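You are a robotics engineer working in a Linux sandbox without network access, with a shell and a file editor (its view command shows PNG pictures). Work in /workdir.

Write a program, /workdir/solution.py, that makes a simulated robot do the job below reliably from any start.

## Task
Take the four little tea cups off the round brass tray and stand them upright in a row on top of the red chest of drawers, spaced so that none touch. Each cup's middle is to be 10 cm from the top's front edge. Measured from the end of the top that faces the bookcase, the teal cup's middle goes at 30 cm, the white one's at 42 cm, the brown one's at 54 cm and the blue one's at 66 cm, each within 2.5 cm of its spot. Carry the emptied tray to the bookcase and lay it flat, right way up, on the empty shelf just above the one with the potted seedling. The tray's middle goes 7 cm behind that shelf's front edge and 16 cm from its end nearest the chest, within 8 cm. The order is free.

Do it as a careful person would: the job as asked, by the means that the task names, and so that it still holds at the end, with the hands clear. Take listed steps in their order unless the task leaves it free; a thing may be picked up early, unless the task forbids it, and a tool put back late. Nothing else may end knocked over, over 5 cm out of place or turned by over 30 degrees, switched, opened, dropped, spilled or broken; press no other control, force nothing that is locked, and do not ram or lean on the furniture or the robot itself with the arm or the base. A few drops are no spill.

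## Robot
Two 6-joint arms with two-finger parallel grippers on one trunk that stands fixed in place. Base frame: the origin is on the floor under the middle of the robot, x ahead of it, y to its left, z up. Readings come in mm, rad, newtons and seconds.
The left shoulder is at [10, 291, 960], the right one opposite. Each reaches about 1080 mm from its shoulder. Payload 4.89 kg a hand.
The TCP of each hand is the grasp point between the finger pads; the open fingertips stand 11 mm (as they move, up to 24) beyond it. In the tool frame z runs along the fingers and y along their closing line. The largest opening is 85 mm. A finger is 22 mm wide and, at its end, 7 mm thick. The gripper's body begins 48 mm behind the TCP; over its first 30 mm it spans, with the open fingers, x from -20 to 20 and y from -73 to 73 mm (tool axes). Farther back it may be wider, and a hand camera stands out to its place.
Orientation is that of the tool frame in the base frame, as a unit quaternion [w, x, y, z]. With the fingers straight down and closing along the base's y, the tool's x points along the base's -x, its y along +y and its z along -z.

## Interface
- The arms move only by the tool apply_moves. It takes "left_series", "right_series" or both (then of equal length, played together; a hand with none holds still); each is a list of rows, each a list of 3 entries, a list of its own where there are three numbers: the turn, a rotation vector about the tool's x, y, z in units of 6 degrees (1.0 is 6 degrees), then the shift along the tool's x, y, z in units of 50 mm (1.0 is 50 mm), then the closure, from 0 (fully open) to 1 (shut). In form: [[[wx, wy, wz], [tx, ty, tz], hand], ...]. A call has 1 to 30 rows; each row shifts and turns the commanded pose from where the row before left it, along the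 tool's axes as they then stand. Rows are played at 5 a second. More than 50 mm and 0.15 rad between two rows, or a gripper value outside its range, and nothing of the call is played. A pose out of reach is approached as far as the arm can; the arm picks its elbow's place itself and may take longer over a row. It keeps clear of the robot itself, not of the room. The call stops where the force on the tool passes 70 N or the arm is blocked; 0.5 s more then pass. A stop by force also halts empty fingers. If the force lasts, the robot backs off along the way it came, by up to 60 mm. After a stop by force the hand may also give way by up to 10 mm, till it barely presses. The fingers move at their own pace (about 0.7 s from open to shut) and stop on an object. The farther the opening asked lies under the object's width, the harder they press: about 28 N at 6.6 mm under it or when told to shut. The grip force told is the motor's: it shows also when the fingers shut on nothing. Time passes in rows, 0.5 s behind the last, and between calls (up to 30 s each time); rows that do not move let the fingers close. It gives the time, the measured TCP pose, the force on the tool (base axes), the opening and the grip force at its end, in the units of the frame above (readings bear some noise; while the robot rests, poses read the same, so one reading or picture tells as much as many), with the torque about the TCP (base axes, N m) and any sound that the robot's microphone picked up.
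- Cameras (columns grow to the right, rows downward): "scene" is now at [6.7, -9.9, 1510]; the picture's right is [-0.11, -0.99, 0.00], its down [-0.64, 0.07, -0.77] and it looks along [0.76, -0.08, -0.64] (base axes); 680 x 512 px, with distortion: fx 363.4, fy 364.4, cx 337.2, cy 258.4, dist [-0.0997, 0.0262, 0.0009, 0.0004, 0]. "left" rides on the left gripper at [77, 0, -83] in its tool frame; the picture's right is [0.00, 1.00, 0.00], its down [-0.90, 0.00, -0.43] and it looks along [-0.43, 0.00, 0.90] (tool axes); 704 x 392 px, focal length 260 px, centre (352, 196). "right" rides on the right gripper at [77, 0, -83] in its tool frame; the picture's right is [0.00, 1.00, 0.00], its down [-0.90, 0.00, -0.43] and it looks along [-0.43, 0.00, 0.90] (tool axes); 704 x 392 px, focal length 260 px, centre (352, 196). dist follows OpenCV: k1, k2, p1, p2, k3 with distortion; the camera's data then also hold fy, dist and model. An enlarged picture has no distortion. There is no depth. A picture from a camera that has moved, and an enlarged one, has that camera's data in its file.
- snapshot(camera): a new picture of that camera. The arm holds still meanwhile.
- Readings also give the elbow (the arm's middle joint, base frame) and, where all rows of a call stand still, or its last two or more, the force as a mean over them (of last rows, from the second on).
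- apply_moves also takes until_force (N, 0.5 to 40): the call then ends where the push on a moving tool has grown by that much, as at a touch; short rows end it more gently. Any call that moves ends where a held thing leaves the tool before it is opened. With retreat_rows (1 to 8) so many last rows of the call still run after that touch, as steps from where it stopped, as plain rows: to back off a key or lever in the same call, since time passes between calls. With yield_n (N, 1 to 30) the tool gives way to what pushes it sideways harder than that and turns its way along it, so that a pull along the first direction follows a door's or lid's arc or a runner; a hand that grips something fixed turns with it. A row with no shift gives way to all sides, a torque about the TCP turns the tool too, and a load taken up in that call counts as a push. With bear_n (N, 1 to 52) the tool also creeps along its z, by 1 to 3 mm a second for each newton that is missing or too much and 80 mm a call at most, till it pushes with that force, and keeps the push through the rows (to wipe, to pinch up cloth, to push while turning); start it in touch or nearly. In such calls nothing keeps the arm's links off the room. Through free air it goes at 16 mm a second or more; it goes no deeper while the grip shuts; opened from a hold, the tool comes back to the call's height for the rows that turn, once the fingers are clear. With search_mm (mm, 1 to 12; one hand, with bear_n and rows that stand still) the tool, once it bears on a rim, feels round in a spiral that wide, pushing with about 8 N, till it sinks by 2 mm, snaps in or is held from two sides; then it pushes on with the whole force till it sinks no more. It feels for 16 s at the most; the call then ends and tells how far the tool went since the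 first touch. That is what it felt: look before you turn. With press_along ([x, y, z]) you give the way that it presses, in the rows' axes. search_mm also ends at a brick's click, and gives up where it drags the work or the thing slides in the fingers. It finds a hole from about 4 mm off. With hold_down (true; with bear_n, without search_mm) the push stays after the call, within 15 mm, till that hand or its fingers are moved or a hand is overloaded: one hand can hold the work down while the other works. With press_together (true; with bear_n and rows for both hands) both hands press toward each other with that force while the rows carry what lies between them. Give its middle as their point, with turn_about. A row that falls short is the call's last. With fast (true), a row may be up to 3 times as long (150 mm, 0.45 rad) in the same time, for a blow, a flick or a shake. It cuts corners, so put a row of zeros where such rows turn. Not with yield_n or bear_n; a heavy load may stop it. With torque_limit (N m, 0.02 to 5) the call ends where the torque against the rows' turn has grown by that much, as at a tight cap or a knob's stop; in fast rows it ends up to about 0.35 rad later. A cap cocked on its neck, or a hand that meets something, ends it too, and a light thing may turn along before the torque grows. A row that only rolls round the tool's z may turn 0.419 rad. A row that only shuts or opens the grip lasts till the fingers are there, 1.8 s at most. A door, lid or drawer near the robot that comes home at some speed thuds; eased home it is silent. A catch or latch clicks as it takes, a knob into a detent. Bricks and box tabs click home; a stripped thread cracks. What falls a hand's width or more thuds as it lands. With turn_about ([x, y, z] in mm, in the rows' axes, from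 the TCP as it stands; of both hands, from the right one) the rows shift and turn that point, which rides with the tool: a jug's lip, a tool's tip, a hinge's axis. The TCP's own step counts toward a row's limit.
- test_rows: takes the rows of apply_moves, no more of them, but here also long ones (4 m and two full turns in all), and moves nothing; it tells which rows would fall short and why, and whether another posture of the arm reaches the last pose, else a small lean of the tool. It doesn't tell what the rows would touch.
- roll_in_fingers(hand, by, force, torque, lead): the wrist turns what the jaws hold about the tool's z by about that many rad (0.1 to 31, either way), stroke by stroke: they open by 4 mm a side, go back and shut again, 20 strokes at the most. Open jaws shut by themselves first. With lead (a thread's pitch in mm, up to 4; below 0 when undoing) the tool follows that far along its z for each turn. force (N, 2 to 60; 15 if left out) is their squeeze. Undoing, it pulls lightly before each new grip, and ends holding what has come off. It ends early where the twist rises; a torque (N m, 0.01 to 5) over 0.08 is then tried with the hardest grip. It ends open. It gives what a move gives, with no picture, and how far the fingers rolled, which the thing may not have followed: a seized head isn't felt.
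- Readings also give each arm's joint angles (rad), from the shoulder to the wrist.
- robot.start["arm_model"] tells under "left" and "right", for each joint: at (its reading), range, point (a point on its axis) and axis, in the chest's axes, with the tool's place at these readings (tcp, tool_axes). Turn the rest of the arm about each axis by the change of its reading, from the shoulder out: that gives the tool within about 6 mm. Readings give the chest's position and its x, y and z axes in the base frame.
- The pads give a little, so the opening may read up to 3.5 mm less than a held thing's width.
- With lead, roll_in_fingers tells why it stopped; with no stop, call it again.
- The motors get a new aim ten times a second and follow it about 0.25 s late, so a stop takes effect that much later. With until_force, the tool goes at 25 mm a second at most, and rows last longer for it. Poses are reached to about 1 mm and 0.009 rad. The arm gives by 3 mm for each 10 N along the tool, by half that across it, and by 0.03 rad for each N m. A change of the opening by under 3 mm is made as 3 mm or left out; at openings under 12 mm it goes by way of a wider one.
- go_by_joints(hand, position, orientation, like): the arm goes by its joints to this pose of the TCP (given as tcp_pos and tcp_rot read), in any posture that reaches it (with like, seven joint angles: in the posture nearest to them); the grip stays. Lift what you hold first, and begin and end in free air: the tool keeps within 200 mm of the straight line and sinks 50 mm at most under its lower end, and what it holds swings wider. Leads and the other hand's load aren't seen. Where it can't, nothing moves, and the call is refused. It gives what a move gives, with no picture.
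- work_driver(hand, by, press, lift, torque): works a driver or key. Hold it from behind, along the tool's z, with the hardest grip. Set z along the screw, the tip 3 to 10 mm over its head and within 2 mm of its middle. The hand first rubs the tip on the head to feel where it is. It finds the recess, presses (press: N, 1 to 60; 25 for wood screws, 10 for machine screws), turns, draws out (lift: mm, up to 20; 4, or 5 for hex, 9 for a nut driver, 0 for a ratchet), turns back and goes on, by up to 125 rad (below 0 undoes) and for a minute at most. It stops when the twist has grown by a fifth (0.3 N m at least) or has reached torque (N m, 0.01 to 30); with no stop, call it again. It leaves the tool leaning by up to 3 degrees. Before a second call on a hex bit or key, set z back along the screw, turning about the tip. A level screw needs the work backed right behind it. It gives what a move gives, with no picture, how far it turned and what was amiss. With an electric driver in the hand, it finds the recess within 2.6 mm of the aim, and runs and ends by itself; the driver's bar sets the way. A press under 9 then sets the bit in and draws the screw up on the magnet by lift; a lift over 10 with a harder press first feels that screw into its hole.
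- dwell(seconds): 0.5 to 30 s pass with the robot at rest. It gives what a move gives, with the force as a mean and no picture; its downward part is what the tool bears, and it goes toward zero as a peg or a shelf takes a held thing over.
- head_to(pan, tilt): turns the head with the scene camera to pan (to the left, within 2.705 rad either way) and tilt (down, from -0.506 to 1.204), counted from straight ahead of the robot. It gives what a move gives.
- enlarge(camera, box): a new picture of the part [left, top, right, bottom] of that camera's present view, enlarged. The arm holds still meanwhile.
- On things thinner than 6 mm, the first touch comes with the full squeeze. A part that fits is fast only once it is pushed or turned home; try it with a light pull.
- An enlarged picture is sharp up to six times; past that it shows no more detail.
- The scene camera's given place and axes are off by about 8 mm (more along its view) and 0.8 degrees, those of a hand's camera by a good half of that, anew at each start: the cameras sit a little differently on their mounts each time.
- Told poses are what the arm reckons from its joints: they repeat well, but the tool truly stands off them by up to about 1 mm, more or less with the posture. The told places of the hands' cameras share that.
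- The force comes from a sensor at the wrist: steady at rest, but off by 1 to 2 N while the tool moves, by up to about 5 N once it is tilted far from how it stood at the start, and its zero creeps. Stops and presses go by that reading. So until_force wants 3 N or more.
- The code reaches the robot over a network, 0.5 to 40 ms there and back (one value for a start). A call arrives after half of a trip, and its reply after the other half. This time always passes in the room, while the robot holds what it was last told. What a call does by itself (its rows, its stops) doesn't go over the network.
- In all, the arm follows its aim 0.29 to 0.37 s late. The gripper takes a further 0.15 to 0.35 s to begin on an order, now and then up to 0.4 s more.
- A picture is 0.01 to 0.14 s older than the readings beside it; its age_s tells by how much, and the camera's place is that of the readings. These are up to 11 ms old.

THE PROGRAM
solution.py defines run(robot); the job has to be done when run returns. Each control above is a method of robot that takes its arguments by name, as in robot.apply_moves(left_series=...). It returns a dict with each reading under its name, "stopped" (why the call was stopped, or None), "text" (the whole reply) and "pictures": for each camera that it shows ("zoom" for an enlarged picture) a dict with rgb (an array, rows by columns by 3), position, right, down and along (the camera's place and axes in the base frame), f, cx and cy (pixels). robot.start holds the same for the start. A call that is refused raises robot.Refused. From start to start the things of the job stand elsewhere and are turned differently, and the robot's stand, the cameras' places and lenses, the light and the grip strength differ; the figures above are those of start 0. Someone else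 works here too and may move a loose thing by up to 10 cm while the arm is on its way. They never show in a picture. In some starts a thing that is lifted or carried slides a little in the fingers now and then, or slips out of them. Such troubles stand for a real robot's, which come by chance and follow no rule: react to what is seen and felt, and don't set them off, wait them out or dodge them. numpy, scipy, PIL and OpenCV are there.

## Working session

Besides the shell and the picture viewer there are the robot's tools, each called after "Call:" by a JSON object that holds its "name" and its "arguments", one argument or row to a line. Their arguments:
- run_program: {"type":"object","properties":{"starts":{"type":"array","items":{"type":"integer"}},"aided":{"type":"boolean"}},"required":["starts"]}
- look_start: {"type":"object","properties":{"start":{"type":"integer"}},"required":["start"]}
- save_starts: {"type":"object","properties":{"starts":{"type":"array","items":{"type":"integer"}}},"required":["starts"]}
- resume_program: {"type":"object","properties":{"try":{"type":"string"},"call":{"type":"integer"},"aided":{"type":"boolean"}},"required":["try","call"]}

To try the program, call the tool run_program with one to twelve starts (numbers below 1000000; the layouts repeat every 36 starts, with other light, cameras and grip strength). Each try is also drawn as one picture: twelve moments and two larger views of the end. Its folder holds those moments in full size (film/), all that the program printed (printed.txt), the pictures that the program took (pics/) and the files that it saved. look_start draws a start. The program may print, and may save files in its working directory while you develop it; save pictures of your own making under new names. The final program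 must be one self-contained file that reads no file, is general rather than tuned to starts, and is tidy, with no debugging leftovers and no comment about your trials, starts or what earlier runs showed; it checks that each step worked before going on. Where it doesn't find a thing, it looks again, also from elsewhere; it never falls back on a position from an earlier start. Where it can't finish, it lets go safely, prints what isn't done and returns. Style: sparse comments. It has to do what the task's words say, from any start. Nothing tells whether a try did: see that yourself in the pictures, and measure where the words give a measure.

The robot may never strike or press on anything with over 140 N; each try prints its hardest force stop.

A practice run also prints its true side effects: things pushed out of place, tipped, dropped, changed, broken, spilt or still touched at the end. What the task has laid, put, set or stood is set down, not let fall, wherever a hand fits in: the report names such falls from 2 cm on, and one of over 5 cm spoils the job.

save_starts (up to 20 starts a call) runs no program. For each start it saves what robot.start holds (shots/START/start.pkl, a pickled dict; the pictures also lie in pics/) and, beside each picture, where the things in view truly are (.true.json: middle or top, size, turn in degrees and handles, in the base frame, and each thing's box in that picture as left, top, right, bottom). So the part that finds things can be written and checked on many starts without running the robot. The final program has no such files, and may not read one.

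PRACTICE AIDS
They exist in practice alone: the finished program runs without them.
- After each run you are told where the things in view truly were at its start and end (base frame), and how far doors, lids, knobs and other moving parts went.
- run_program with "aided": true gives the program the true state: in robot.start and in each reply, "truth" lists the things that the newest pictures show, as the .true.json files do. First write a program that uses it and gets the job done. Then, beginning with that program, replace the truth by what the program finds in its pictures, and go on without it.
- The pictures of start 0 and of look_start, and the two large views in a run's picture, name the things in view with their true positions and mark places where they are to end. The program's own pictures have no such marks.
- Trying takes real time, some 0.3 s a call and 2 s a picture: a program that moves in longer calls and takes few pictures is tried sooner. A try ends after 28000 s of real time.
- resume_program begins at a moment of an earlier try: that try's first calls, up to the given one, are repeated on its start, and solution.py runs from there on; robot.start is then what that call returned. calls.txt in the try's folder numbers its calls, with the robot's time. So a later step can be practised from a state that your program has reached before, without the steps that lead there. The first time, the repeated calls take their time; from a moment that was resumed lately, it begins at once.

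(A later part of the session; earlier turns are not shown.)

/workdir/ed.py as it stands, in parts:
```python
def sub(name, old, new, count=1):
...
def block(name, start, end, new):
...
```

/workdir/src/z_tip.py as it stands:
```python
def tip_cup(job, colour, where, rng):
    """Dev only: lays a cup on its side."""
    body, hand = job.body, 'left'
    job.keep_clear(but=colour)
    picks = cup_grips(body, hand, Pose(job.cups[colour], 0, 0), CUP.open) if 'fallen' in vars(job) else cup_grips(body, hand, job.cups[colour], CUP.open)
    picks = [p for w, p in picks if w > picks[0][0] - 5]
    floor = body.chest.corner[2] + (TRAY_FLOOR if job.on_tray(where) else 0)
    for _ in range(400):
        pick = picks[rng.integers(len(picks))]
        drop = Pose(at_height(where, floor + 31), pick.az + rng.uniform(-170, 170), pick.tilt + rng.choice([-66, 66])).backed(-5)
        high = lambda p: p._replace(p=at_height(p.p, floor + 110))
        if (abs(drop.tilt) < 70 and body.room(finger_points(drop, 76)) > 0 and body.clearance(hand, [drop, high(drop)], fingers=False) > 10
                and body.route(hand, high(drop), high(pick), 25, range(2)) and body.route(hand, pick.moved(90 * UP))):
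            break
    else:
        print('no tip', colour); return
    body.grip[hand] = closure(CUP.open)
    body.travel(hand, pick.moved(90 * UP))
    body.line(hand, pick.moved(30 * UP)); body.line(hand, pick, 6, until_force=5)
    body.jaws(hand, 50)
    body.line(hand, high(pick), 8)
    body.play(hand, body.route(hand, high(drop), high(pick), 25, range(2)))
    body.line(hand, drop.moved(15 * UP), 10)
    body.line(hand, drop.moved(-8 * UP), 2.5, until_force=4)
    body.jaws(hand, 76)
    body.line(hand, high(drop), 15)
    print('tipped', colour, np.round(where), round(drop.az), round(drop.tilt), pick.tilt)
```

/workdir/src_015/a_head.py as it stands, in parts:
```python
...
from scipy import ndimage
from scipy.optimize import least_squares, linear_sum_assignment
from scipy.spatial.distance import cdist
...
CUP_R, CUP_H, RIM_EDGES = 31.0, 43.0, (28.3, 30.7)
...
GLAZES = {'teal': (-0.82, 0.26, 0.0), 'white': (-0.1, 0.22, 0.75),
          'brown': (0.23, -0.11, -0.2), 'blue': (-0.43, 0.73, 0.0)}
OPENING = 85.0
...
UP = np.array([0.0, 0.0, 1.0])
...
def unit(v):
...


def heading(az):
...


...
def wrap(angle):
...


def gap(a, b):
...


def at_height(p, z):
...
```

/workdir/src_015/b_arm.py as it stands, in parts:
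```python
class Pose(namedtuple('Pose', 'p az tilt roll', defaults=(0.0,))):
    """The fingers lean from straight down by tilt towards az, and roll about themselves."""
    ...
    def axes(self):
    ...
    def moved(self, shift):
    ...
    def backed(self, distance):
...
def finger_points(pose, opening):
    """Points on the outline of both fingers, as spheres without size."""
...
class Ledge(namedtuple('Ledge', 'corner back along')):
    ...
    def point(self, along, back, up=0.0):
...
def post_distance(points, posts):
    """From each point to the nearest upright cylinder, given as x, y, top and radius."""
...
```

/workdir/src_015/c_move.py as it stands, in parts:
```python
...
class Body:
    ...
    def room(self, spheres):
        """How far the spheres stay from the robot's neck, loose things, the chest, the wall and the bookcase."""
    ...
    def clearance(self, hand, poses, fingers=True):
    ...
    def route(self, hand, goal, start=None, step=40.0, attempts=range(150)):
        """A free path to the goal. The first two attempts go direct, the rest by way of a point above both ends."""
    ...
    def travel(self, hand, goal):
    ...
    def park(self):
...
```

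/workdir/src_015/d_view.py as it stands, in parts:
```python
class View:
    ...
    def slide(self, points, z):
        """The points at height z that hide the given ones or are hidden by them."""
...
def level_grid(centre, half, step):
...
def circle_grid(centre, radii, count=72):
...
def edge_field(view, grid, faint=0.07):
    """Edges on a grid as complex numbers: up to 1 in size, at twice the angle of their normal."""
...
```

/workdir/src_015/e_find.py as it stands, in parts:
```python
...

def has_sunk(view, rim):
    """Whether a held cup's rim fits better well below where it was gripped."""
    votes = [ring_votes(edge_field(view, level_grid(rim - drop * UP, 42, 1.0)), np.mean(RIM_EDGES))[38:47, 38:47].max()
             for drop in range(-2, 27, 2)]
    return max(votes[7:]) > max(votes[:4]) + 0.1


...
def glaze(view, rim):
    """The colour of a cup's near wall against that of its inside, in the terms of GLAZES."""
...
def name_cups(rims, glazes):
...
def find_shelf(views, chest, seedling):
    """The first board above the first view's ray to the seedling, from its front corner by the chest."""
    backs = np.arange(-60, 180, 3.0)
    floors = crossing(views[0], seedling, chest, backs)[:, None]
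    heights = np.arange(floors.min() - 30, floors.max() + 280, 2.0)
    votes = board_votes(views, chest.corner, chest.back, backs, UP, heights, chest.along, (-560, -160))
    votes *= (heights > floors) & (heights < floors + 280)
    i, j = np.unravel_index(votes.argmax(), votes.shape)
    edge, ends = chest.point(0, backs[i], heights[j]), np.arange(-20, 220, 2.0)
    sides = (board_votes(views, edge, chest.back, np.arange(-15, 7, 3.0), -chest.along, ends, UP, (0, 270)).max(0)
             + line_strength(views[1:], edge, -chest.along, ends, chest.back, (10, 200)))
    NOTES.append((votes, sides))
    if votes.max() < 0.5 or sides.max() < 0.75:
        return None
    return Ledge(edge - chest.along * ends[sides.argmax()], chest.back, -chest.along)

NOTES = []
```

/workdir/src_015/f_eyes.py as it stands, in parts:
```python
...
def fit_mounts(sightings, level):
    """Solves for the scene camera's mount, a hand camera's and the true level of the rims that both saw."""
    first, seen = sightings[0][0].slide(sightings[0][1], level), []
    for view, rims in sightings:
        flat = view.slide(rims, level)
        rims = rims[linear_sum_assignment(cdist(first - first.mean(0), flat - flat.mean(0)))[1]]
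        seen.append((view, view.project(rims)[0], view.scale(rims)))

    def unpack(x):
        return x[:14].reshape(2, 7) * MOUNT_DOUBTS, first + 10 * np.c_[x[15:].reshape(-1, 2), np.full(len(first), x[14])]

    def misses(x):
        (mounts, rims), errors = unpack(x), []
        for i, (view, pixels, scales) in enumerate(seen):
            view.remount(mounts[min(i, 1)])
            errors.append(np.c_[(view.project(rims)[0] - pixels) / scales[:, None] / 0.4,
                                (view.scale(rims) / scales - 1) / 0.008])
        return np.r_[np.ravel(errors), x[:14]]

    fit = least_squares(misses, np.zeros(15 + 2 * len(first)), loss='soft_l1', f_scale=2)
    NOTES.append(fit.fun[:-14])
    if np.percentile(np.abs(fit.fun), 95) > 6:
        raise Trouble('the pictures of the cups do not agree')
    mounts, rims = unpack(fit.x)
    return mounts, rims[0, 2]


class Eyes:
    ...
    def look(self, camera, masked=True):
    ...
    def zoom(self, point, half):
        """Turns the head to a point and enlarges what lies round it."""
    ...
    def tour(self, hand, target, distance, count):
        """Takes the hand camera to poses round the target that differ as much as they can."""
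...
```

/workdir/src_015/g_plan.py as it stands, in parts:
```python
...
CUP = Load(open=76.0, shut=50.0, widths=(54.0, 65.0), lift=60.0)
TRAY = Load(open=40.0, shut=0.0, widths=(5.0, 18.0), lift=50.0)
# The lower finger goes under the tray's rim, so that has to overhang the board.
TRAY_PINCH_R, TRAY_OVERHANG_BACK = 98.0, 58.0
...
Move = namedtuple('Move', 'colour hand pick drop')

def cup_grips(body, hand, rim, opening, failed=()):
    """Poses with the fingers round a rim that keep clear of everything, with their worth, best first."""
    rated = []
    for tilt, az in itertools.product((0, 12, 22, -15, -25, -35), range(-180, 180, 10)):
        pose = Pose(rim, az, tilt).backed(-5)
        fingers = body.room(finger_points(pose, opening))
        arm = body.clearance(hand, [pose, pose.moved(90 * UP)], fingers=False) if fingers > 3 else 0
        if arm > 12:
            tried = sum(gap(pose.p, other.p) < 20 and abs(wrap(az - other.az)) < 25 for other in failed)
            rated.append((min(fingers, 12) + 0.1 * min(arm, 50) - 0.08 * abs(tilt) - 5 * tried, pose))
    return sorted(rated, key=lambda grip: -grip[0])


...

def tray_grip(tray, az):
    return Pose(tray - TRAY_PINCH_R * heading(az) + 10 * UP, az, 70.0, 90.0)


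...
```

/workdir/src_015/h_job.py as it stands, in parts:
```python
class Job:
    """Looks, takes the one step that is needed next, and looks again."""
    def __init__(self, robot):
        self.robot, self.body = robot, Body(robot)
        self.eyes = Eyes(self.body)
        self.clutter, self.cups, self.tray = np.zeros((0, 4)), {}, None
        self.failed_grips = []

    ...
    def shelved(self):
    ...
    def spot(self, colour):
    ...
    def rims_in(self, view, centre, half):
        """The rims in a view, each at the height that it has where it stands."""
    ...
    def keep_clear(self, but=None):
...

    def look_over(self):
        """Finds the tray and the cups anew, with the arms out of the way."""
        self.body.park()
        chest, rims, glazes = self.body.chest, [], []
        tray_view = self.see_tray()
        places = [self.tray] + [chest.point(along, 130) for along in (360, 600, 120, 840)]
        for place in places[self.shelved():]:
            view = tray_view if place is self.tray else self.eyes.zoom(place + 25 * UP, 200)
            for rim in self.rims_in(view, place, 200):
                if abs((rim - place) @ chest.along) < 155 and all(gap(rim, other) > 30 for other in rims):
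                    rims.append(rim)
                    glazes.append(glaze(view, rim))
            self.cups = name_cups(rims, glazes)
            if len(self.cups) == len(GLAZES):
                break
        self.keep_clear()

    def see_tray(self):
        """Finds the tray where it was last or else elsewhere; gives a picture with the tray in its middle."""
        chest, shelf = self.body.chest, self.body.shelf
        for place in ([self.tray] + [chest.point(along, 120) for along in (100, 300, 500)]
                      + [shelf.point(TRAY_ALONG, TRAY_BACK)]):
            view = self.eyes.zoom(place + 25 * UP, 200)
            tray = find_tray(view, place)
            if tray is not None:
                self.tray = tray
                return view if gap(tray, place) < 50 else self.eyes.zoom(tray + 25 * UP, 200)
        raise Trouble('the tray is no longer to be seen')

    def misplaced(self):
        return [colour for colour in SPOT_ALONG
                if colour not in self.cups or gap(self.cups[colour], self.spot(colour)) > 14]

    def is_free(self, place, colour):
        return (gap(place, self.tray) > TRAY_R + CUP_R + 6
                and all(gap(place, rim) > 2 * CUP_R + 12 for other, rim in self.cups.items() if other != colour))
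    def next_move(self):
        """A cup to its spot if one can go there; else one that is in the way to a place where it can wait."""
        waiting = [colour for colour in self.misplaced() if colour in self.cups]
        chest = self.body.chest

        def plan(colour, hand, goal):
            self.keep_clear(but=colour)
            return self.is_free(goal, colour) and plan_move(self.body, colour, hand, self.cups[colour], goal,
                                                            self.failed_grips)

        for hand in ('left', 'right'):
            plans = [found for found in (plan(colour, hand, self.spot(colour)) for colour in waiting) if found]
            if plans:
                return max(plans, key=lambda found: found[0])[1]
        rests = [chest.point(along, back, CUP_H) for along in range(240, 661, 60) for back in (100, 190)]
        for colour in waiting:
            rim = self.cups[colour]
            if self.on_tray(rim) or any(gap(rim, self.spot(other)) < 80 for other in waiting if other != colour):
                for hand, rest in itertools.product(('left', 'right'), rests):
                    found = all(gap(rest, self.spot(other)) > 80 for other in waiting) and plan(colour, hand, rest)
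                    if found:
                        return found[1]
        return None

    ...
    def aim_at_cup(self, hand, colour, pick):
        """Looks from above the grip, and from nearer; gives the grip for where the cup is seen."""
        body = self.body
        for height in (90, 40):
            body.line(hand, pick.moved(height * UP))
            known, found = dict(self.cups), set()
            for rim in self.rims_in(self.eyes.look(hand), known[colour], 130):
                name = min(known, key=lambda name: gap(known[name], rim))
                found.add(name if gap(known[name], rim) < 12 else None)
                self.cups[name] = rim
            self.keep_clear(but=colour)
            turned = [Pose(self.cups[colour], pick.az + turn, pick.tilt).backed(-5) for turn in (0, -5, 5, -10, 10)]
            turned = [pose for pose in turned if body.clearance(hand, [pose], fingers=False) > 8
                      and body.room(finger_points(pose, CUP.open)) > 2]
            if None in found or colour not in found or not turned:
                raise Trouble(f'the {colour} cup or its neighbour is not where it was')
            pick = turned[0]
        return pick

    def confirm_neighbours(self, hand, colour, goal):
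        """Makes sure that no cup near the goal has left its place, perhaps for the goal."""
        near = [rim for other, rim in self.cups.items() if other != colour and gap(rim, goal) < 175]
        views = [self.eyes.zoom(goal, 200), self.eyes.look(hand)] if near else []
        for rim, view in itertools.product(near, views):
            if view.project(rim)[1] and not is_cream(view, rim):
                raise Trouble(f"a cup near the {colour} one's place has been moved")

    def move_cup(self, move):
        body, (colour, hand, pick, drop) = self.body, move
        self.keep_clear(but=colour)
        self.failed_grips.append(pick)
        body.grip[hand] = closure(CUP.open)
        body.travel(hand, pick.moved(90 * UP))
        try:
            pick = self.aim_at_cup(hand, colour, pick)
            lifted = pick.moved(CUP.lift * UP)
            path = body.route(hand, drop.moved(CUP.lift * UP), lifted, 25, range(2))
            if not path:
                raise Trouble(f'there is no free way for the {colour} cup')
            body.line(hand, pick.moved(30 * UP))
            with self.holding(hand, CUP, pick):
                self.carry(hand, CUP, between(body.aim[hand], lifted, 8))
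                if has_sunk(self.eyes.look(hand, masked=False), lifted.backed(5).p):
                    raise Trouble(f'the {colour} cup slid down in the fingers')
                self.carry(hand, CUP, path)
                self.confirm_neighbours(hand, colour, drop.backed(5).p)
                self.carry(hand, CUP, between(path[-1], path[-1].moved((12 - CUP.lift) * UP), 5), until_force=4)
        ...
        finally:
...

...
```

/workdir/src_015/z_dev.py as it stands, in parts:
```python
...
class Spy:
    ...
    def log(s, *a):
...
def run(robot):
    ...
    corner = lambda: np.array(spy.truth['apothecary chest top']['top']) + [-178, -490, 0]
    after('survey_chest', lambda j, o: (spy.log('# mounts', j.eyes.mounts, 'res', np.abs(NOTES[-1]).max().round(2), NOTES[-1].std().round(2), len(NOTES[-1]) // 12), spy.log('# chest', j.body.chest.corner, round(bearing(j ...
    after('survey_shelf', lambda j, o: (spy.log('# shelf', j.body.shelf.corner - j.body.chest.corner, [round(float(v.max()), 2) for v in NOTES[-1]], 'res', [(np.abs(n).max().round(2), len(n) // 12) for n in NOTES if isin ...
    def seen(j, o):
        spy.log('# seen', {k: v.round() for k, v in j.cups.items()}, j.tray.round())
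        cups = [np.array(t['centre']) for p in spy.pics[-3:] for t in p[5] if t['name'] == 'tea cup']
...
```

```bash
cd /workdir && python3 - <<'EOF'
from ed import *
sub('a_head','import least_squares, linear_sum_assignment','import least_squares, linear_sum_assignment, minimize')
sub('e_find','    NOTES.append((votes, sides))\n','')
sub('e_find','\nNOTES = []\n','')
sub('f_eyes','    NOTES.append(fit.fun[:-14])\n','')
sub('e_find','def has_sunk(','''def find_stray(views, floor, posts):
    """A cup near a point but off the posts, however it leans, as the pose of fingers that point into its rim."""
    step, ring = 1.5, circle_grid(np.zeros(3), [np.mean(RIM_EDGES)], 24)[:, 0]
    grid = level_grid(floor + 35 * UP, 210, step)
    fields = [edge_field(view, grid) for view in views]

    def support(cup):
        points, total, count = cup.p[..., None, :] + ring @ cup.axes.T, 0, 0
        for view, field in zip(views, fields):
            cells = (view.slide(points, grid[0, 0, 2]) - grid[0, 0])[..., :2] / step
            way = (np.roll(cells, 1, -2) - np.roll(cells, -1, -2)) @ [1, 1j]
            edges = ndimage.map_coordinates(field, np.moveaxis(cells, -1, 0), order=1)
            facing = np.clip(2 * unit(cup.p - view.position) @ cup.axes[:, 2], 0, 1)
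            total, count = total - facing * np.mean(np.real(edges * np.conj(way) / way), -1), count + facing
        return total / (count + 0.7)

    middles, guesses = level_grid(floor + 25 * UP, 130, 5.0).reshape(-1, 3), []
    middles = middles[post_distance(middles, posts) > 18]
    for az, tilt in itertools.product(range(-180, 180, 20), (10, 35, 55, 68, 82)):
        cups = Pose(middles, az, tilt).backed(CUP_H / 2)
        votes = support(cups)
        guesses.append((votes.max(), *cups.p[votes.argmax()], az, tilt))
    fits = [minimize(lambda x: -support(Pose(x[:3], *x[3:])), guess[1:], method='Nelder-Mead',
                     options={'initial_simplex': guess[1:] + np.eye(6, 5) * (3, 3, 3, 8, 8), 'xatol': 0.2})
            for guess in sorted(guesses)[-8:]]
    best = min(fits, key=lambda fit: fit.fun)
    return Pose(best.x[:3], *best.x[3:]) if -best.fun > 0.52 else None


def has_sunk(''')
block('g_plan','def cup_grips','def tray_grip','''def cup_grips(body, hand, rim, opening, leans, failed=()):
    """Poses with the fingers round a rim that keep clear of everything, with their worth, best first."""
    rated = []
    for tilt, az in leans:
        pose = Pose(rim, az, tilt).backed(-CUP_DEPTH)
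        fingers = body.room(finger_points(pose, opening))
        arm = body.clearance(hand, [pose, pose.moved(CUP_HOVER * UP)], fingers=False) if fingers > 3 else 0
        if arm > 12:
            tried = sum(gap(pose.p, other.p) < 20 and abs(wrap(az - other.az)) < 25 for other in failed)
            rated.append((min(fingers, 12) + 0.1 * min(arm, 50) - 0.08 * abs(tilt) - 5 * tried, pose))
    return sorted(rated, key=lambda grip: -grip[0])


def plan_move(body, colour, hand, cup, goal, failed):
    """The best way found for this hand to stand a cup at the goal, with its worth."""
    tilts = (0, 12, 22, -15, -25, -35) + ((-50, -65) if cup.tilt else ())
    all_round = list(itertools.product(tilts, range(-180, 180, 10)))
    # A fallen cup is taken across its rim's level diameter, so that tilting the hand rights it.
    across = [(tilt + side * cup.tilt, cup.az + 90 - 90 * side) for tilt in tilts for side in (1, -1)]
    picks = cup_grips(body, hand, cup.p, CUP.open, across if cup.tilt else all_round, failed)
    drops = cup_grips(body, hand, goal, OPENING, all_round) if picks else []
    for worth, pick in picks[:25]:
        righted = pick.tilt - cup.tilt * heading(pick.az) @ heading(cup.az)
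        alike = sorted((0.02 * abs(wrap(drop.az - pick.az)) - value, i) for i, (value, drop) in enumerate(drops)
                       if abs(drop.tilt - righted) < 1)
        for drop in (drops[i][1] for _, i in alike[:5]):
            if (body.route(hand, drop.moved(CUP.lift * UP), pick.moved(CUP.lift * UP), attempts=range(2))
                    and body.route(hand, pick.moved(CUP_HOVER * UP))):
                return worth, Move(colour, hand, pick, drop)
    return None


''')
sub('g_plan',"# The lower finger","CUP_DEPTH, CUP_HOVER = 5.0, 90.0\n# The lower finger")
sub('h_job',"self.failed_grips = []","self.fallen, self.failed_grips = {}, []")
block('h_job','    def look_over','    def see_tray','''    def look_over(self):
        """Finds the tray and the cups anew, with the arms out of the way."""
        self.body.park()
        chest, last, rims, glazes = self.body.chest, self.cups, [], []
        tray_view = self.see_tray()
        places = ([self.tray] + [chest.point(along, 130) for along in (360, 600, 120, 840)])[self.shelved():]
        for place in places:
            view = tray_view if place is self.tray else self.eyes.zoom(place + 25 * UP, 200)
            for rim in self.rims_in(view, place, 200):
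                if abs((rim - place) @ chest.along) < 155 and all(gap(rim, other) > 30 for other in rims):
                    rims.append(rim)
                    glazes.append(glaze(view, rim))
            self.cups, self.fallen = name_cups(rims, glazes), {}
            if len(self.cups) == len(GLAZES):
                break
        self.keep_clear()
        for colour in GLAZES:
            if colour not in self.cups:
                self.seek_cup(colour, sorted(places, key=lambda place: gap(place, last.get(colour, self.tray))))

    def seek_cup(self, colour, places):
        """Looks from all round with a hand's camera for a cup that the head did not see standing."""
        for place in places:
            views = [self.eyes.look('left') for _ in self.eyes.tour('left', place + 25 * UP, 300, 4)]
            self.body.park()
            cup = find_stray(views + [self.eyes.zoom(place + 25 * UP, 200)], place, self.body.posts)
            if cup:
                self.cups[colour] = cup.p
                if abs(cup.tilt) > 10:
                    self.fallen[colour] = cup.moved(CUP_DEPTH * UP)
                    self.cups[colour] = at_height(cup.backed(-CUP_H / 3).p, cup.p[2] + CUP_R)
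                self.keep_clear()
                return

''')
sub('h_job',"if colour not in self.cups or gap(self.cups[colour], self.spot(colour)) > 14]","if colour not in self.cups or colour in self.fallen or gap(self.cups[colour], self.spot(colour)) > 14]")
sub('h_job','''            return self.is_free(goal, colour) and plan_move(self.body, colour, hand, self.cups[colour], goal,
                                                            self.failed_grips)
''','''            cup = self.fallen.get(colour, Pose(self.cups[colour], 0.0, 0.0))
            return self.is_free(goal, colour) and plan_move(self.body, colour, hand, cup, goal, self.failed_grips)
''')
sub('h_job',"return max(plans, key=lambda found: found[0])[1]","return max(plans, key=lambda found: (found[1].colour in self.fallen, found[0]))[1]")
sub('h_job',"for height in (90, 40):","for height in (CUP_HOVER, 40):")
sub('h_job',"""            turned = [Pose(self.cups[colour], pick.az + turn, pick.tilt).backed(-5) for turn in (0, -5, 5, -10, 10)]
""","""            turned = [Pose(self.cups[colour], pick.az + turn, pick.tilt).backed(-CUP_DEPTH)
                      for turn in (0, -5, 5, -10, 10)]
""")
sub('h_job',"if other != colour and gap(rim, goal) < 175]","if other not in (colour, *self.fallen) and gap(rim, goal) < 175]")
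sub('h_job',"""        body.travel(hand, pick.moved(90 * UP))
        try:
            pick = self.aim_at_cup(hand, colour, pick)
""","""        body.travel(hand, pick.moved(CUP_HOVER * UP))
        standing = colour not in self.fallen
        try:
            if standing:
                pick = self.aim_at_cup(hand, colour, pick)
""")
sub('h_job',"if has_sunk(self.eyes.look(hand, masked=False), lifted.backed(5).p):","if standing and has_sunk(self.eyes.look(hand, masked=False), lifted.backed(CUP_DEPTH).p):")
sub('h_job',"drop.backed(5).p)","drop.backed(CUP_DEPTH).p)")
# dev
sub('z_dev',"spy.log('# mounts', j.eyes.mounts, 'res', np.abs(NOTES[-1]).max().round(2), NOTES[-1].std().round(2), len(NOTES[-1]) // 12), ","")
s=open('src/z_dev.py').read()
i=s.index(", [round(float(v.max()), 2) for v in NOTES[-1]]"); j=s.index("), spy.log('# shelf err'")
open('src/z_dev.py','w').write(s[:i]+s[j:])
sub('z_dev',"for k, v in j.cups.items()}, j.tray.round())","for k, v in j.cups.items()}, j.tray.round(), j.fallen)")
s=open('src/z_tip.py').read()
i=s.index("    picks = cup_grips"); j=s.index("\n",i)
open('src/z_tip.py','w').write(s[:i]+"    picks = cup_grips(body, hand, job.cups[colour], CUP.open, list(itertools.product((0, 12, 22, -15, -25, -35), range(-180, 180, 10))))"+s[j:])
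EOF
cat > src/z_inj_tip.py <<'EOF'


_step = Job.step
_count = [0]
def step_inj(self):
    rng = np.random.default_rng(int(self.robot.start['pictures']['scene']['rgb'].sum()))
    when = rng.choice([0, 1, 2, 3], 2, replace=False)
    _count[0] += 1
    if _count[0] - 1 in (when.min(), when.max() + 1):
        rng = np.random.default_rng(int(self.robot.start['pictures']['scene']['rgb'].sum()) + _count[0])
        self.look_over()
        move = self.next_move()
        if move and not self.fallen:
            colour = move.colour
            where = self.cups[colour] * 0.8 + 0.2 * self.tray if rng.uniform() < 0.65 else self.spot(colour) + [*rng.uniform((0, -15), (60, 15)), 0]
            tip_cup(self, colour, where, rng)
    return _step(self)
Job.step = step_inj
EOF
grep -n NOTES src/[a-hz]_*.py; sh mk.sh a_head.py b_arm.py c_move.py d_view.py e_find.py f_eyes.py g_plan.py h_job.py z_dev.py z_tip.py z_inj_tip.py && python3 -c "import ast;ast.parse(open('solution.py').read())"; sed -n 1,60p t_fake.py
```

```text
from ld import *
exec(src('a_head','b_arm','c_move','d_view','e_find','f_eyes','g_plan','h_job'))
from fake import Fake
import json
np.set_printoptions(precision=0,suppress=True)
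def truth(n):
    th={};cups={}
    for c in ('scene','left','right'):
        for t in json.load(open(f'/workdir/shots/{n}/pics/000_{c}.true.json'))['things']:
            th[t['name']]=t
            if t['name']=='tea cup': cups[tuple(t['centre'])]=at_height(t['centre'],998)
    return np.array(th['apothecary chest top']['top'])+[-178,-490,0.], at_height(th['offering tray']['centre'],950), list(cups.values())
X,Y=heading(0),heading(90)
if __name__=='__main__':
  for n in map(int,sys.argv[1:]) if sys.argv[1:] else range(36):
    t0=time.time()
    r=Fake(n); r.start['stopped']=None; r.st['stopped']=None
    j=Job(r); b=j.body; corner,tray,cups=truth(n); out=[n,corner[:2]]
    try:
        b.park()
        b.chest,b.depth=Ledge(at_height([corner[0]-20,tray[1]-400],950),X,Y),370
        b.shelf=Ledge(tray-135*Y-80*X,X,-Y)
        b.posts=np.array([[*(tray+78*UP),110]]); ps=list(j.eyes.tour('left',tray+48*UP,240,5)); out.append([(p.az,p.tilt) for p in ps] if len(ps)<5 or n<2 else 5)
        out.append(len(list(j.eyes.tour('left',tray+420*Y,340,2)))); b.park()
        b.chest,b.depth=Ledge(corner,X,Y),350; b.shelf=Ledge(b.chest.point(-35,15),X,-Y)
        j.tray=tray; j.cups=dict(zip(GLAZES,cups)); j.keep_clear()
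        ps=list(j.eyes.tour('right',tray+48*UP,240,5)); out.append(len(ps)); b.park()
        target=b.chest.point(-260,50,205); got=[]
        for tilt,turn in ((30, 20), (55, -25), (85, 10)):
            poses=(vantage(target,turn+more,tilt,d) for more in (0,-15,15,-30,30,-45) for d in (320,260))
            pose=next((p for p in poses if b.clearance('right',[p])>30 and b.route('right',p)),None)
            got.append(pose and pose.az)
            if pose: b.travel('right',pose)
        out.append(got); b.park()
        b.shelf=Ledge(corner+[76,-70,190],X,-Y); b.headroom=240
        mv=[]
        for _ in range(8):
            m=j.next_move()
            if not m: break
            j.keep_clear(m.colour); b.travel(m.hand,m.pick.moved(90*UP)); b.aim[m.hand]=m.drop.moved(80*UP); b.play(m.hand,between(m.pick.moved(90*UP),b.aim[m.hand]))
            mv.append((m.hand[0],m.pick.tilt,round(b.room(finger_points(m.pick,76))))); j.cups[m.colour]=m.drop.backed(5).p; b.park()
        out.append(mv); out.append(j.misplaced()); j.keep_clear()
        hook=Pose(tray-70*X+26*UP,0,15); out.append(round(b.clearance("right",[hook],False))); b.travel('right',hook.moved(90*UP)); b.park()
        tray[0]=corner[0]+58
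        b.travel('right',tray_grip(tray,0).backed(60).moved(80*UP)); out.append(round(b.clearance('right',[tray_grip(tray,0),tray_grip(tray,0).backed(60)])))
        path=tray_path(b,'right',tray,0); out.append(path and (min(p.az for p in path),max(p.az for p in path),path[-1].az,b.clearance('right',path)//1))
        b.line('right',tray_grip(tray,0)); b.play('right',path); b.line('right',path[-1].moved(-50*UP).backed(70)); out.append(b.clearance('right',[b.aim['right']])//1); b.travel('right',b.aim['right'].moved(100*UP)); b.park()
    except Exception as e: out.append(repr(e))
    print(*out,'%.0fs'%(time.time()-t0),flush=True)
```

Call:
{"name": "run_program", "arguments": {
  "starts": [5,10,11,12,15,16],
  "aided": true
}}

```text
start 5: the program ran to its end; ended at 467 s after 265 calls; force stops 0; side effects: none; picture: runs/018_start5/film.png
truly, at the start (base frame, mm): tea cup middle [739.0, -63.0, 976.0], turned -75.0 degrees; apothecary chest top top [767.0, 350.0, 950.0], turned -90.0 degrees; tea cup middle [712.0, 7.0, 976.0], turned -75.0 degrees; tea cup middle [664.0, -105.0, 976.0], turned -75.0 degrees; tea cup middle [633.0, -25.0, 976.0], turned -75.0 degrees; offering tray middle [669.0, -36.0, 959.0], turned -75.0 degrees; bookcase fourth shelf top [792.0, -590.0, 1140.0], turned -90.0 degrees
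truly, at the end (base frame, mm): tea cup middle [689.0, 513.0, 971.0], turned -142.0 degrees; apothecary chest top top [767.0, 350.0, 950.0], turned -90.0 degrees; tea cup middle [688.0, 396.0, 971.0], turned -74.0 degrees; tea cup middle [689.0, 277.0, 971.0], turned -99.0 degrees; tea cup middle [689.0, 156.0, 971.0], turned -76.0 degrees; offering tray middle [721.0, -376.0, 1149.0], turned -86.0 degrees; apothecary chest polish drawer middle [717.0, 468.0, 847.0], slid to 0.0 (shut 0.0, open 230.0); apothecary chest holders drawer middle [717.0, 468.0, 708.0], slid to 0.0 (shut 0.0, open 230.0); book middle [766.0, -395.0, 904.0], turned 0.0 degrees; book middle [768.0, -478.0, 896.0], turned 0.0 degrees; apothecary chest gifts drawer middle [717.0, 232.0, 847.0], slid to 0.0 (shut 0.0, open 230.0); book middle [779.0, -434.0, 896.0], turned 0.0 degrees
truly, parts that move: apothecary chest polish drawer slides from 0 (shut) to 230 (open) mm: 0 at the start, 0 to 0 on the way, 0 at the end; apothecary chest holders drawer slides from 0 (shut) to 230 (open) mm: 0 at the start, 0 to 0 on the way, 0 at the end; apothecary chest gifts drawer slides from 0 (shut) to 230 (open) mm: 0 at the start, 0 to 0 on the way, 0 at the end; apothecary chest odds drawer slides from 0 (shut) to 230 (open) mm: 0 at the start, 0 to 0 on the way, 0 at the end; apothecary chest keys drawer slides from 0 (shut) to 230 (open) mm: 0 at the start, 0 to 0 on the way, 0 at the end; apothecary chest tickets drawer slides from 0 (shut) to 230 (open) mm: 0 at the start, 0 to 0 on the way, 0 at the end; apothecary chest letters drawer slides from 0 (shut) to 230 (open) mm: 0 at the start, 0 to 0 on the way, 0 at the end; apothecary chest resins drawer slides from 0 (shut) to 230 (open) mm: 0 at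 the start, 0 to 0 on the way, 0 at the end
tipped blue [710. 524. 993.] -245 31 -35
Done.

start 10: the program ran to its end; ended at 496 s after 268 calls; force stops 0; side effects: none; picture: runs/018_start10/film.png
truly, at the start (base frame, mm): tea cup middle [646.0, -251.0, 976.0], turned -172.0 degrees; apothecary chest top top [767.0, 200.0, 950.0], turned -90.0 degrees; tea cup middle [718.0, -231.0, 976.0], turned -171.0 degrees; tea cup middle [612.0, -171.0, 976.0], turned -171.0 degrees; tea cup middle [695.0, -149.0, 976.0], turned -171.0 degrees; offering tray middle [680.0, -184.0, 959.0], turned -171.0 degrees; bookcase fourth shelf top [792.0, -740.0, 1140.0], turned -90.0 degrees
truly, at the end (base frame, mm): tea cup middle [687.0, 366.0, 971.0], turned 163.0 degrees; apothecary chest top top [767.0, 200.0, 950.0], turned -90.0 degrees; tea cup middle [688.0, 248.0, 971.0], turned -152.0 degrees; tea cup middle [687.0, 129.0, 971.0], turned -172.0 degrees; tea cup middle [685.0, 7.0, 971.0], turned 160.0 degrees; offering tray middle [724.0, -518.0, 1149.0], turned 177.0 degrees; apothecary chest letters drawer middle [717.0, 554.0, 847.0], slid to 0.0 (shut 0.0, open 230.0); apothecary chest polish drawer middle [717.0, 318.0, 847.0], slid to 0.0 (shut 0.0, open 230.0); book middle [764.0, -465.0, 910.0], turned 0.0 degrees; book middle [768.0, -423.0, 920.0], turned 0.0 degrees; apothecary chest cones drawer middle [717.0, 554.0, 708.0], slid to 0.0 (shut 0.0, open 230.0); apothecary chest holders drawer middle [717.0, 318.0, 708.0], slid to 0.0 (shut 0.0, open 230.0); book middle [775.0, -384.0, 901.0], turned 0.0 degrees
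truly, parts that move: apothecary chest letters drawer slides from 0 (shut) to 230 (open) mm: 0 at the start, 0 to 0 on the way, 0 at the end; apothecary chest polish drawer slides from 0 (shut) to 230 (open) mm: 0 at the start, 0 to 0 on the way, 0 at the end; apothecary chest cones drawer slides from 0 (shut) to 230 (open) mm: 0 at the start, 0 to 0 on the way, 0 at the end; apothecary chest holders drawer slides from 0 (shut) to 230 (open) mm: 0 at the start, 0 to 0 on the way, 0 at the end; apothecary chest odds drawer slides from 0 (shut) to 230 (open) mm: 0 at the start, 0 to 0 on the way, 0 at the end; apothecary chest gifts drawer slides from 0 (shut) to 230 (open) mm: 0 at the start, 0 to 0 on the way, 0 at the end; apothecary chest keys drawer slides from 0 (shut) to 230 (open) mm: 0 at the start, 0 to 0 on the way, 0 at the end; apothecary chest tickets drawer slides from 0 (shut) to 230 (open) mm: 0 at the start, 0 to 0 on the way, 0 at the end
no tip white
Trying again, as the teal cup or its neighbour is not where it was.
tipped blue [712. 367. 993.] 135 31 -35
Done.

start 11: the program ran to its end; ended at 325 s after 206 calls; force stops 0; side effects: none; picture: runs/018_start11/film.png
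truly, at the start (base frame, mm): tea cup middle [596.0, -176.0, 976.0], turned 90.0 degrees; apothecary chest top top [767.0, 150.0, 950.0], turned -90.0 degrees; tea cup middle [605.0, -250.0, 976.0], turned 90.0 degrees; tea cup middle [680.0, -155.0, 976.0], turned 90.0 degrees; tea cup middle [690.0, -240.0, 976.0], turned 90.0 degrees; offering tray middle [657.0, -220.0, 959.0], turned 90.0 degrees; bookcase fourth shelf top [792.0, -790.0, 1140.0], turned -90.0 degrees
truly, at the end (base frame, mm): tea cup middle [688.0, 317.0, 971.0], turned 89.0 degrees; apothecary chest top top [767.0, 150.0, 950.0], turned -90.0 degrees; tea cup middle [689.0, 199.0, 971.0], turned 90.0 degrees; tea cup middle [688.0, 79.0, 971.0], turned 91.0 degrees; tea cup middle [689.0, -42.0, 971.0], turned 130.0 degrees; offering tray middle [723.0, -573.0, 1149.0], turned 79.0 degrees; brass water pot middle [675.0, 560.0, 1011.0], turned 90.0 degrees; apothecary chest letters drawer middle [717.0, 504.0, 847.0], slid to 0.0 (shut 0.0, open 230.0); apothecary chest polish drawer middle [717.0, 268.0, 847.0], slid to 0.0 (shut 0.0, open 230.0); apothecary chest cones drawer middle [717.0, 504.0, 708.0], slid to 0.0 (shut 0.0, open 230.0); book middle [768.0, -473.0, 920.0], turned 0.0 degrees; book middle [764.0, -515.0, 910.0], turned 0.0 degrees; book middle [775.0, -434.0, 901.0], turned 0.0 degrees
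truly, parts that move: apothecary chest letters drawer slides from 0 (shut) to 230 (open) mm: 0 at the start, 0 to 0 on the way, 0 at the end; apothecary chest polish drawer slides from 0 (shut) to 230 (open) mm: 0 at the start, 0 to 0 on the way, 0 at the end; apothecary chest cones drawer slides from 0 (shut) to 230 (open) mm: 0 at the start, 0 to 0 on the way, 0 at the end; apothecary chest odds drawer slides from 0 (shut) to 230 (open) mm: 0 at the start, 0 to 0 on the way, 0 at the end; apothecary chest gifts drawer slides from 0 (shut) to 230 (open) mm: 0 at the start, 0 to 0 on the way, 0 at the end; apothecary chest keys drawer slides from 0 (shut) to 230 (open) mm: 0 at the start, 0 to 0 on the way, 0 at the end; apothecary chest tickets drawer slides from 0 (shut) to 230 (open) mm: 0 at the start, 0 to 0 on the way, 0 at the end; apothecary chest resins drawer slides from 0 (shut) to 230 (open) mm: 0 at the start, 0 to 0 on the way, 0 at the end
no tip blue
Done.

start 12: the program ran to its end; ended at 446 s after 251 calls; force stops 0; side effects: none; picture: runs/018_start12/film.png
truly, at the start (base frame, mm): tea cup middle [772.0, -202.0, 976.0], turned -103.0 degrees; apothecary chest top top [817.0, 250.0, 950.0], turned -90.0 degrees; tea cup middle [780.0, -128.0, 976.0], turned -103.0 degrees; tea cup middle [686.0, -204.0, 976.0], turned -103.0 degrees; tea cup middle [694.0, -119.0, 976.0], turned -103.0 degrees; offering tray middle [722.0, -146.0, 959.0], turned -103.0 degrees; bookcase fourth shelf top [842.0, -690.0, 1140.0], turned -90.0 degrees
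truly, at the end (base frame, mm): tea cup middle [740.0, 419.0, 971.0], turned -103.0 degrees; apothecary chest top top [817.0, 250.0, 950.0], turned -90.0 degrees; tea cup middle [739.0, 300.0, 971.0], turned -102.0 degrees; tea cup middle [744.0, 179.0, 971.0], turned -98.0 degrees; tea cup middle [739.0, 59.0, 971.0], turned -102.0 degrees; apothecary chest polish drawer middle [767.0, 368.0, 847.0], slid to 0.0 (shut 0.0, open 230.0)
truly, parts that move: apothecary chest polish drawer slides from 0 (shut) to 230 (open) mm: 0 at the start, 0 to 0 on the way, 0 at the end; apothecary chest odds drawer slides from 0 (shut) to 230 (open) mm: 0 at the start, 0 to 0 on the way, 0 at the end; apothecary chest gifts drawer slides from 0 (shut) to 230 (open) mm: 0 at the start, 0 to 0 on the way, 0 at the end; apothecary chest keys drawer slides from 0 (shut) to 230 (open) mm: 0 at the start, 0 to 0 on the way, 0 at the end; apothecary chest tickets drawer slides from 0 (shut) to 230 (open) mm: 0 at the start, 0 to 0 on the way, 0 at the end; apothecary chest letters drawer slides from 0 (shut) to 230 (open) mm: 0 at the start, 0 to 0 on the way, 0 at the end; apothecary chest resins drawer slides from 0 (shut) to 230 (open) mm: 0 at the start, 0 to 0 on the way, 0 at the end; apothecary chest incense drawer slides from 0 (shut) to 230 (open) mm: 0 at the start, 0 to 0 on the way, 0 at the end
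tipped white [785. 166. 993.] 103 -44 22
no tip blue
Done.

start 15: the program ran to its end; ended at 553 s after 296 calls; force stops 0; side effects: none; picture: runs/018_start15/film.png
truly, at the start (base frame, mm): tea cup middle [646.0, -26.0, 976.0], turned 90.0 degrees; apothecary chest top top [817.0, 300.0, 950.0], turned -90.0 degrees; tea cup middle [655.0, -100.0, 976.0], turned 90.0 degrees; tea cup middle [730.0, -5.0, 976.0], turned 90.0 degrees; tea cup middle [740.0, -90.0, 976.0], turned 90.0 degrees; offering tray middle [707.0, -70.0, 959.0], turned 90.0 degrees; bookcase fourth shelf top [842.0, -640.0, 1140.0], turned -90.0 degrees
truly, at the end (base frame, mm): tea cup middle [735.0, 468.0, 971.0], turned 90.0 degrees; apothecary chest top top [817.0, 300.0, 950.0], turned -90.0 degrees; tea cup middle [736.0, 348.0, 971.0], turned 80.0 degrees; tea cup middle [738.0, 232.0, 971.0], turned 92.0 degrees; tea cup middle [745.0, 113.0, 971.0], turned -153.0 degrees; offering tray middle [773.0, -418.0, 1149.0], turned 78.0 degrees; apothecary chest polish drawer middle [767.0, 418.0, 847.0], slid to 0.0 (shut 0.0, open 230.0)
truly, parts that move: apothecary chest polish drawer slides from 0 (shut) to 230 (open) mm: 0 at the start, 0 to 0 on the way, 0 at the end; apothecary chest odds drawer slides from 0 (shut) to 230 (open) mm: 0 at the start, 0 to 0 on the way, 0 at the end; apothecary chest gifts drawer slides from 0 (shut) to 230 (open) mm: 0 at the start, 0 to 0 on the way, 0 at the end; apothecary chest keys drawer slides from 0 (shut) to 230 (open) mm: 0 at the start, 0 to 0 on the way, 0 at the end; apothecary chest tickets drawer slides from 0 (shut) to 230 (open) mm: 0 at the start, 0 to 0 on the way, 0 at the end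; apothecary chest letters drawer slides from 0 (shut) to 230 (open) mm: 0 at the start, 0 to 0 on the way, 0 at the end; apothecary chest resins drawer slides from 0 (shut) to 230 (open) mm: 0 at the start, 0 to 0 on the way, 0 at the end; apothecary chest incense drawer slides from 0 (shut) to 230 (open) mm: 0 at the start, 0 to 0 on the way, 0 at the end
tipped white [774. 216. 993.] 65 -66 0
tipped teal [769. 122. 993.] 0 41 -25
Done.

start 16: the program ran to its end; ended at 594 s after 307 calls; force stops 0; side effects: none; picture: runs/018_start16/film.png
truly, at the start (base frame, mm): tea cup middle [720.0, -148.0, 976.0], turned 4.0 degrees; apothecary chest top top [767.0, 150.0, 950.0], turned -90.0 degrees; tea cup middle [647.0, -162.0, 976.0], turned 4.0 degrees; tea cup middle [746.0, -230.0, 976.0], turned 4.0 degrees; tea cup middle [662.0, -246.0, 976.0], turned 4.0 degrees; offering tray middle [680.0, -212.0, 959.0], turned 4.0 degrees; bookcase fourth shelf top [792.0, -790.0, 1140.0], turned -90.0 degrees
truly, at the end (base frame, mm): tea cup middle [684.0, 316.0, 971.0], turned -77.0 degrees; apothecary chest top top [767.0, 150.0, 950.0], turned -90.0 degrees; tea cup middle [686.0, 200.0, 971.0], turned 4.0 degrees; tea cup middle [688.0, 79.0, 971.0], turned 67.0 degrees; tea cup middle [686.0, -41.0, 971.0], turned 4.0 degrees; offering tray middle [727.0, -570.0, 1149.0], turned -7.0 degrees; apothecary chest letters drawer middle [717.0, 504.0, 847.0], slid to 0.0 (shut 0.0, open 230.0); apothecary chest polish drawer middle [717.0, 268.0, 847.0], slid to 0.0 (shut 0.0, open 230.0); apothecary chest cones drawer middle [717.0, 504.0, 708.0], slid to 0.0 (shut 0.0, open 230.0); book middle [769.0, -472.0, 920.0], turned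 0.0 degrees; book middle [765.0, -514.0, 910.0], turned 0.0 degrees; book middle [776.0, -433.0, 901.0], turned 0.0 degrees
truly, parts that move: apothecary chest letters drawer slides from 0 (shut) to 230 (open) mm: 0 at the start, 0 to 0 on the way, 0 at the end; apothecary chest polish drawer slides from 0 (shut) to 230 (open) mm: 0 at the start, 0 to 0 on the way, 0 at the end; apothecary chest cones drawer slides from 0 (shut) to 230 (open) mm: 0 at the start, 0 to 0 on the way, 0 at the end; apothecary chest odds drawer slides from 0 (shut) to 230 (open) mm: 0 at the start, 0 to 0 on the way, 0 at the end; apothecary chest gifts drawer slides from 0 (shut) to 230 (open) mm: 0 at the start, 0 to 0 on the way, 0 at the end; apothecary chest keys drawer slides from 0 (shut) to 230 (open) mm: 0 at the start, 0 to 0 on the way, 0 at the end; apothecary chest tickets drawer slides from 0 (shut) to 230 (open) mm: 0 at the start, 0 to 0 on the way, 0 at the end; apothecary chest resins drawer slides from 0 (shut) to 230 (open) mm: 0 at the start, 0 to 0 on the way, 0 at the end
tipped blue [706. 315. 993.] -119 -44 22
tipped white [728.  91. 993.] 101 31 -35
Done.
```

```bash
cd /workdir && tail -16 runs/018_start12/dev.txt | sed -E "s/stopped in row ([0-9]+).*/STOP \1/" | cut -c1-260; for s in 5 10 12 15 16; do echo "== $s"; grep -E "^# seen .*Pose|^# move" runs/018_start$s/dev.txt | grep -A1 "^# seen" | sed -E 's/^# seen \{.*\] \{/# fallen {/' | grep -v '^--' | cut -c1-220; done
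```

```text
237 414.8 right 1 ['carry_tray', 'holding', 'jaws'] [593.7, -143.3, 959.7] F [-0.8, 0.6, 0.4] T [0.01, 0.41, -0.02] w 7.6 40.4  
238 417.3 right 5 ['carry_tray', 'holding', 'carry'] [592.4, -144.7, 985.4] F [-0.8, 0.4, -4.7] T [-0.01, 0.39, 0.0] w 7.6 39.9  
239 423.9 right 30 ['step_inj', 'carry_tray', 'carry'] [484.2, -303.6, 1198.3] F [-1.6, 1.4, -5.0] T [0.08, 0.34, -0.04] w 7.6 40.0  
240 428.6 right 20 ['step_inj', 'carry_tray', 'carry'] [676.7, -452.3, 1200.1] F [-1.8, 0.7, -4.6] T [0.11, 0.32, 0.02] w 7.6 39.7  
241 430.8 right 8 ['carry_tray', 'set_down', 'line'] [676.2, -451.5, 1161.1] F [-2.1, 0.5, -4.0] T [0.14, 0.4, 0.09] w 7.6 39.7  
242 433.0 right 11 ['carry_tray', 'set_down', 'line'] [676.5, -451.1, 1149.0] F [-1.8, 1.5, -2.0] T [0.17, 0.27, 0.01] w 7.6 40.0 STOP 8
243 434.4 right 1 ['step_inj', 'carry_tray', 'jaws'] [676.4, -451.1, 1149.0] F [-1.6, 0.9, 0.4] T [0.0, -0.14, 0.01] w 40.0 0.0  
244 436.1 right 5 ['step_inj', 'carry_tray', 'line'] [612.3, -437.3, 1173.0] F [-1.3, 0.6, 0.4] T [0.01, -0.11, 0.02] w 40.0 0.0  
245 441.7 right 25 ['look_over', 'park', 'travel'] [329.6, -442.1, 900.9] F [0.4, 0.6, 0.8] T [-0.07, 0.08, 0.01] w 40.0 0.0  
247 443.4 enlarge scene ['see_tray', 'zoom', 'enlarge'] [('cup', [740, 419, 971], 0), ('cup', [739, 300, 971], 0), ('cup', [744, 179, 971], 0), ('cup', [739, 59, 971], 0), ('ray', [776, -474, 1149], 0)]
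249 444.9 enlarge scene ['look_over', 'zoom', 'enlarge'] [('cup', [740, 419, 971], 0), ('cup', [739, 300, 971], 0), ('cup', [744, 179, 971], 0), ('cup', [739, 59, 971], 0), ('ray', [776, -474, 1149], 0)]
251 446.2 enlarge scene ['look_over', 'zoom', 'enlarge'] [('cup', [740, 419, 971], 0), ('cup', [739, 300, 971], 0), ('cup', [744, 179, 971], 0), ('cup', [739, 59, 971], 0), ('ray', [776, -474, 1149], 0)]
# seen {'teal': array([738.,  59., 993.]), 'white': array([745., 179., 993.]), 'blue': array([741., 419., 993.]), 'brown': array([739., 299., 993.])} [ 778. -474. 1140.] {}
# seen err {'teal': array([-1.3, -0.3]), 'white': array([ 0.7, -0.4]), 'blue': array([ 1.2, -0.2]), 'brown': array([-0.2, -0.8])} [ 1.6 -0.5]
# move None
# cpu 27 sim 446.2 calls 251 pics 89
== 5
# fallen {'blue': Pose(p=array([713.4, 527. , 989.5]), az=np.float64(116.08712393175256), tilt=np.float64(62.488783236290146), roll=0.0)}
# move Move(colour='blue', hand='left', pick=Pose(p=array([713.5, 526.8, 984.5]), az=np.float64(116.08712393175256), tilt=np.float64(-2.5112167637098537), roll=0.0), drop=Pose(p=array([690.6, 513.7, 990.6]), az=150, tilt
== 10
# fallen {'blue': Pose(p=array([713.3, 371.6, 987.8]), az=np.float64(135.13773367534873), tilt=np.float64(62.147495108144454), roll=0.0)}
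# move Move(colour='blue', hand='left', pick=Pose(p=array([713.5, 371.5, 982.8]), az=np.float64(135.13773367534873), tilt=np.float64(-2.8525048918555456), roll=0.0), drop=Pose(p=array([690.3, 366. , 990.5]), az=140, tilt
== 12
# fallen {'white': Pose(p=array([789.3, 165.2, 990.1]), az=np.float64(-76.63006162089805), tilt=np.float64(62.737624410890795), roll=0.0)}
# move Move(colour='white', hand='left', pick=Pose(p=array([789.5, 164.2, 985.2]), az=np.float64(-76.63006162089805), tilt=np.float64(12.737624410890795), roll=0.0), drop=Pose(p=array([742.5, 176.1, 990. ]), az=150, tilt
== 15
# fallen {'white': Pose(p=array([772. , 215.1, 989.6]), az=np.float64(-114.09833870326332), tilt=np.float64(61.69270480174022), roll=0.0)}
# move Move(colour='white', hand='left', pick=Pose(p=array([772.2, 215.4, 984.7]), az=np.float64(-114.09833870326332), tilt=np.float64(-3.30729519825978), roll=0.0), drop=Pose(p=array([738.5, 232.6, 990.9]), az=-110, til
# fallen {'teal': Pose(p=array([773.6, 114.5, 991.6]), az=np.float64(8.465713692153987), tilt=np.float64(60.464915455133976), roll=0.0)}
# move Move(colour='teal', hand='left', pick=Pose(p=array([774.5, 114.6, 986.7]), az=np.float64(8.465713692153983), tilt=np.float64(10.464915455133976), roll=0.0), drop=Pose(p=array([740. , 111.3, 989.8]), az=-130, tilt=
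== 16
# fallen {'blue': Pose(p=array([712.1, 315.7, 990.3]), az=np.float64(63.80441605536178), tilt=np.float64(60.694160306023065), roll=0.0)}
# move Move(colour='blue', hand='left', pick=Pose(p=array([711.9, 315.4, 985.3]), az=np.float64(63.80441605536177), tilt=np.float64(-4.305839693976935), roll=0.0), drop=Pose(p=array([685.4, 314.9, 990.7]), az=80, tilt=-6
# fallen {'white': Pose(p=array([731.4,  93.8, 989.4]), az=np.float64(103.36519667087066), tilt=np.float64(60.477975152930604), roll=0.0)}
# move Move(colour='white', hand='left', pick=Pose(p=array([731.2,  94.7, 984.5]), az=np.float64(103.36519667087066), tilt=np.float64(10.477975152930604), roll=0.0), drop=Pose(p=array([689.3,  79.3, 989.6]), az=-180, til
```

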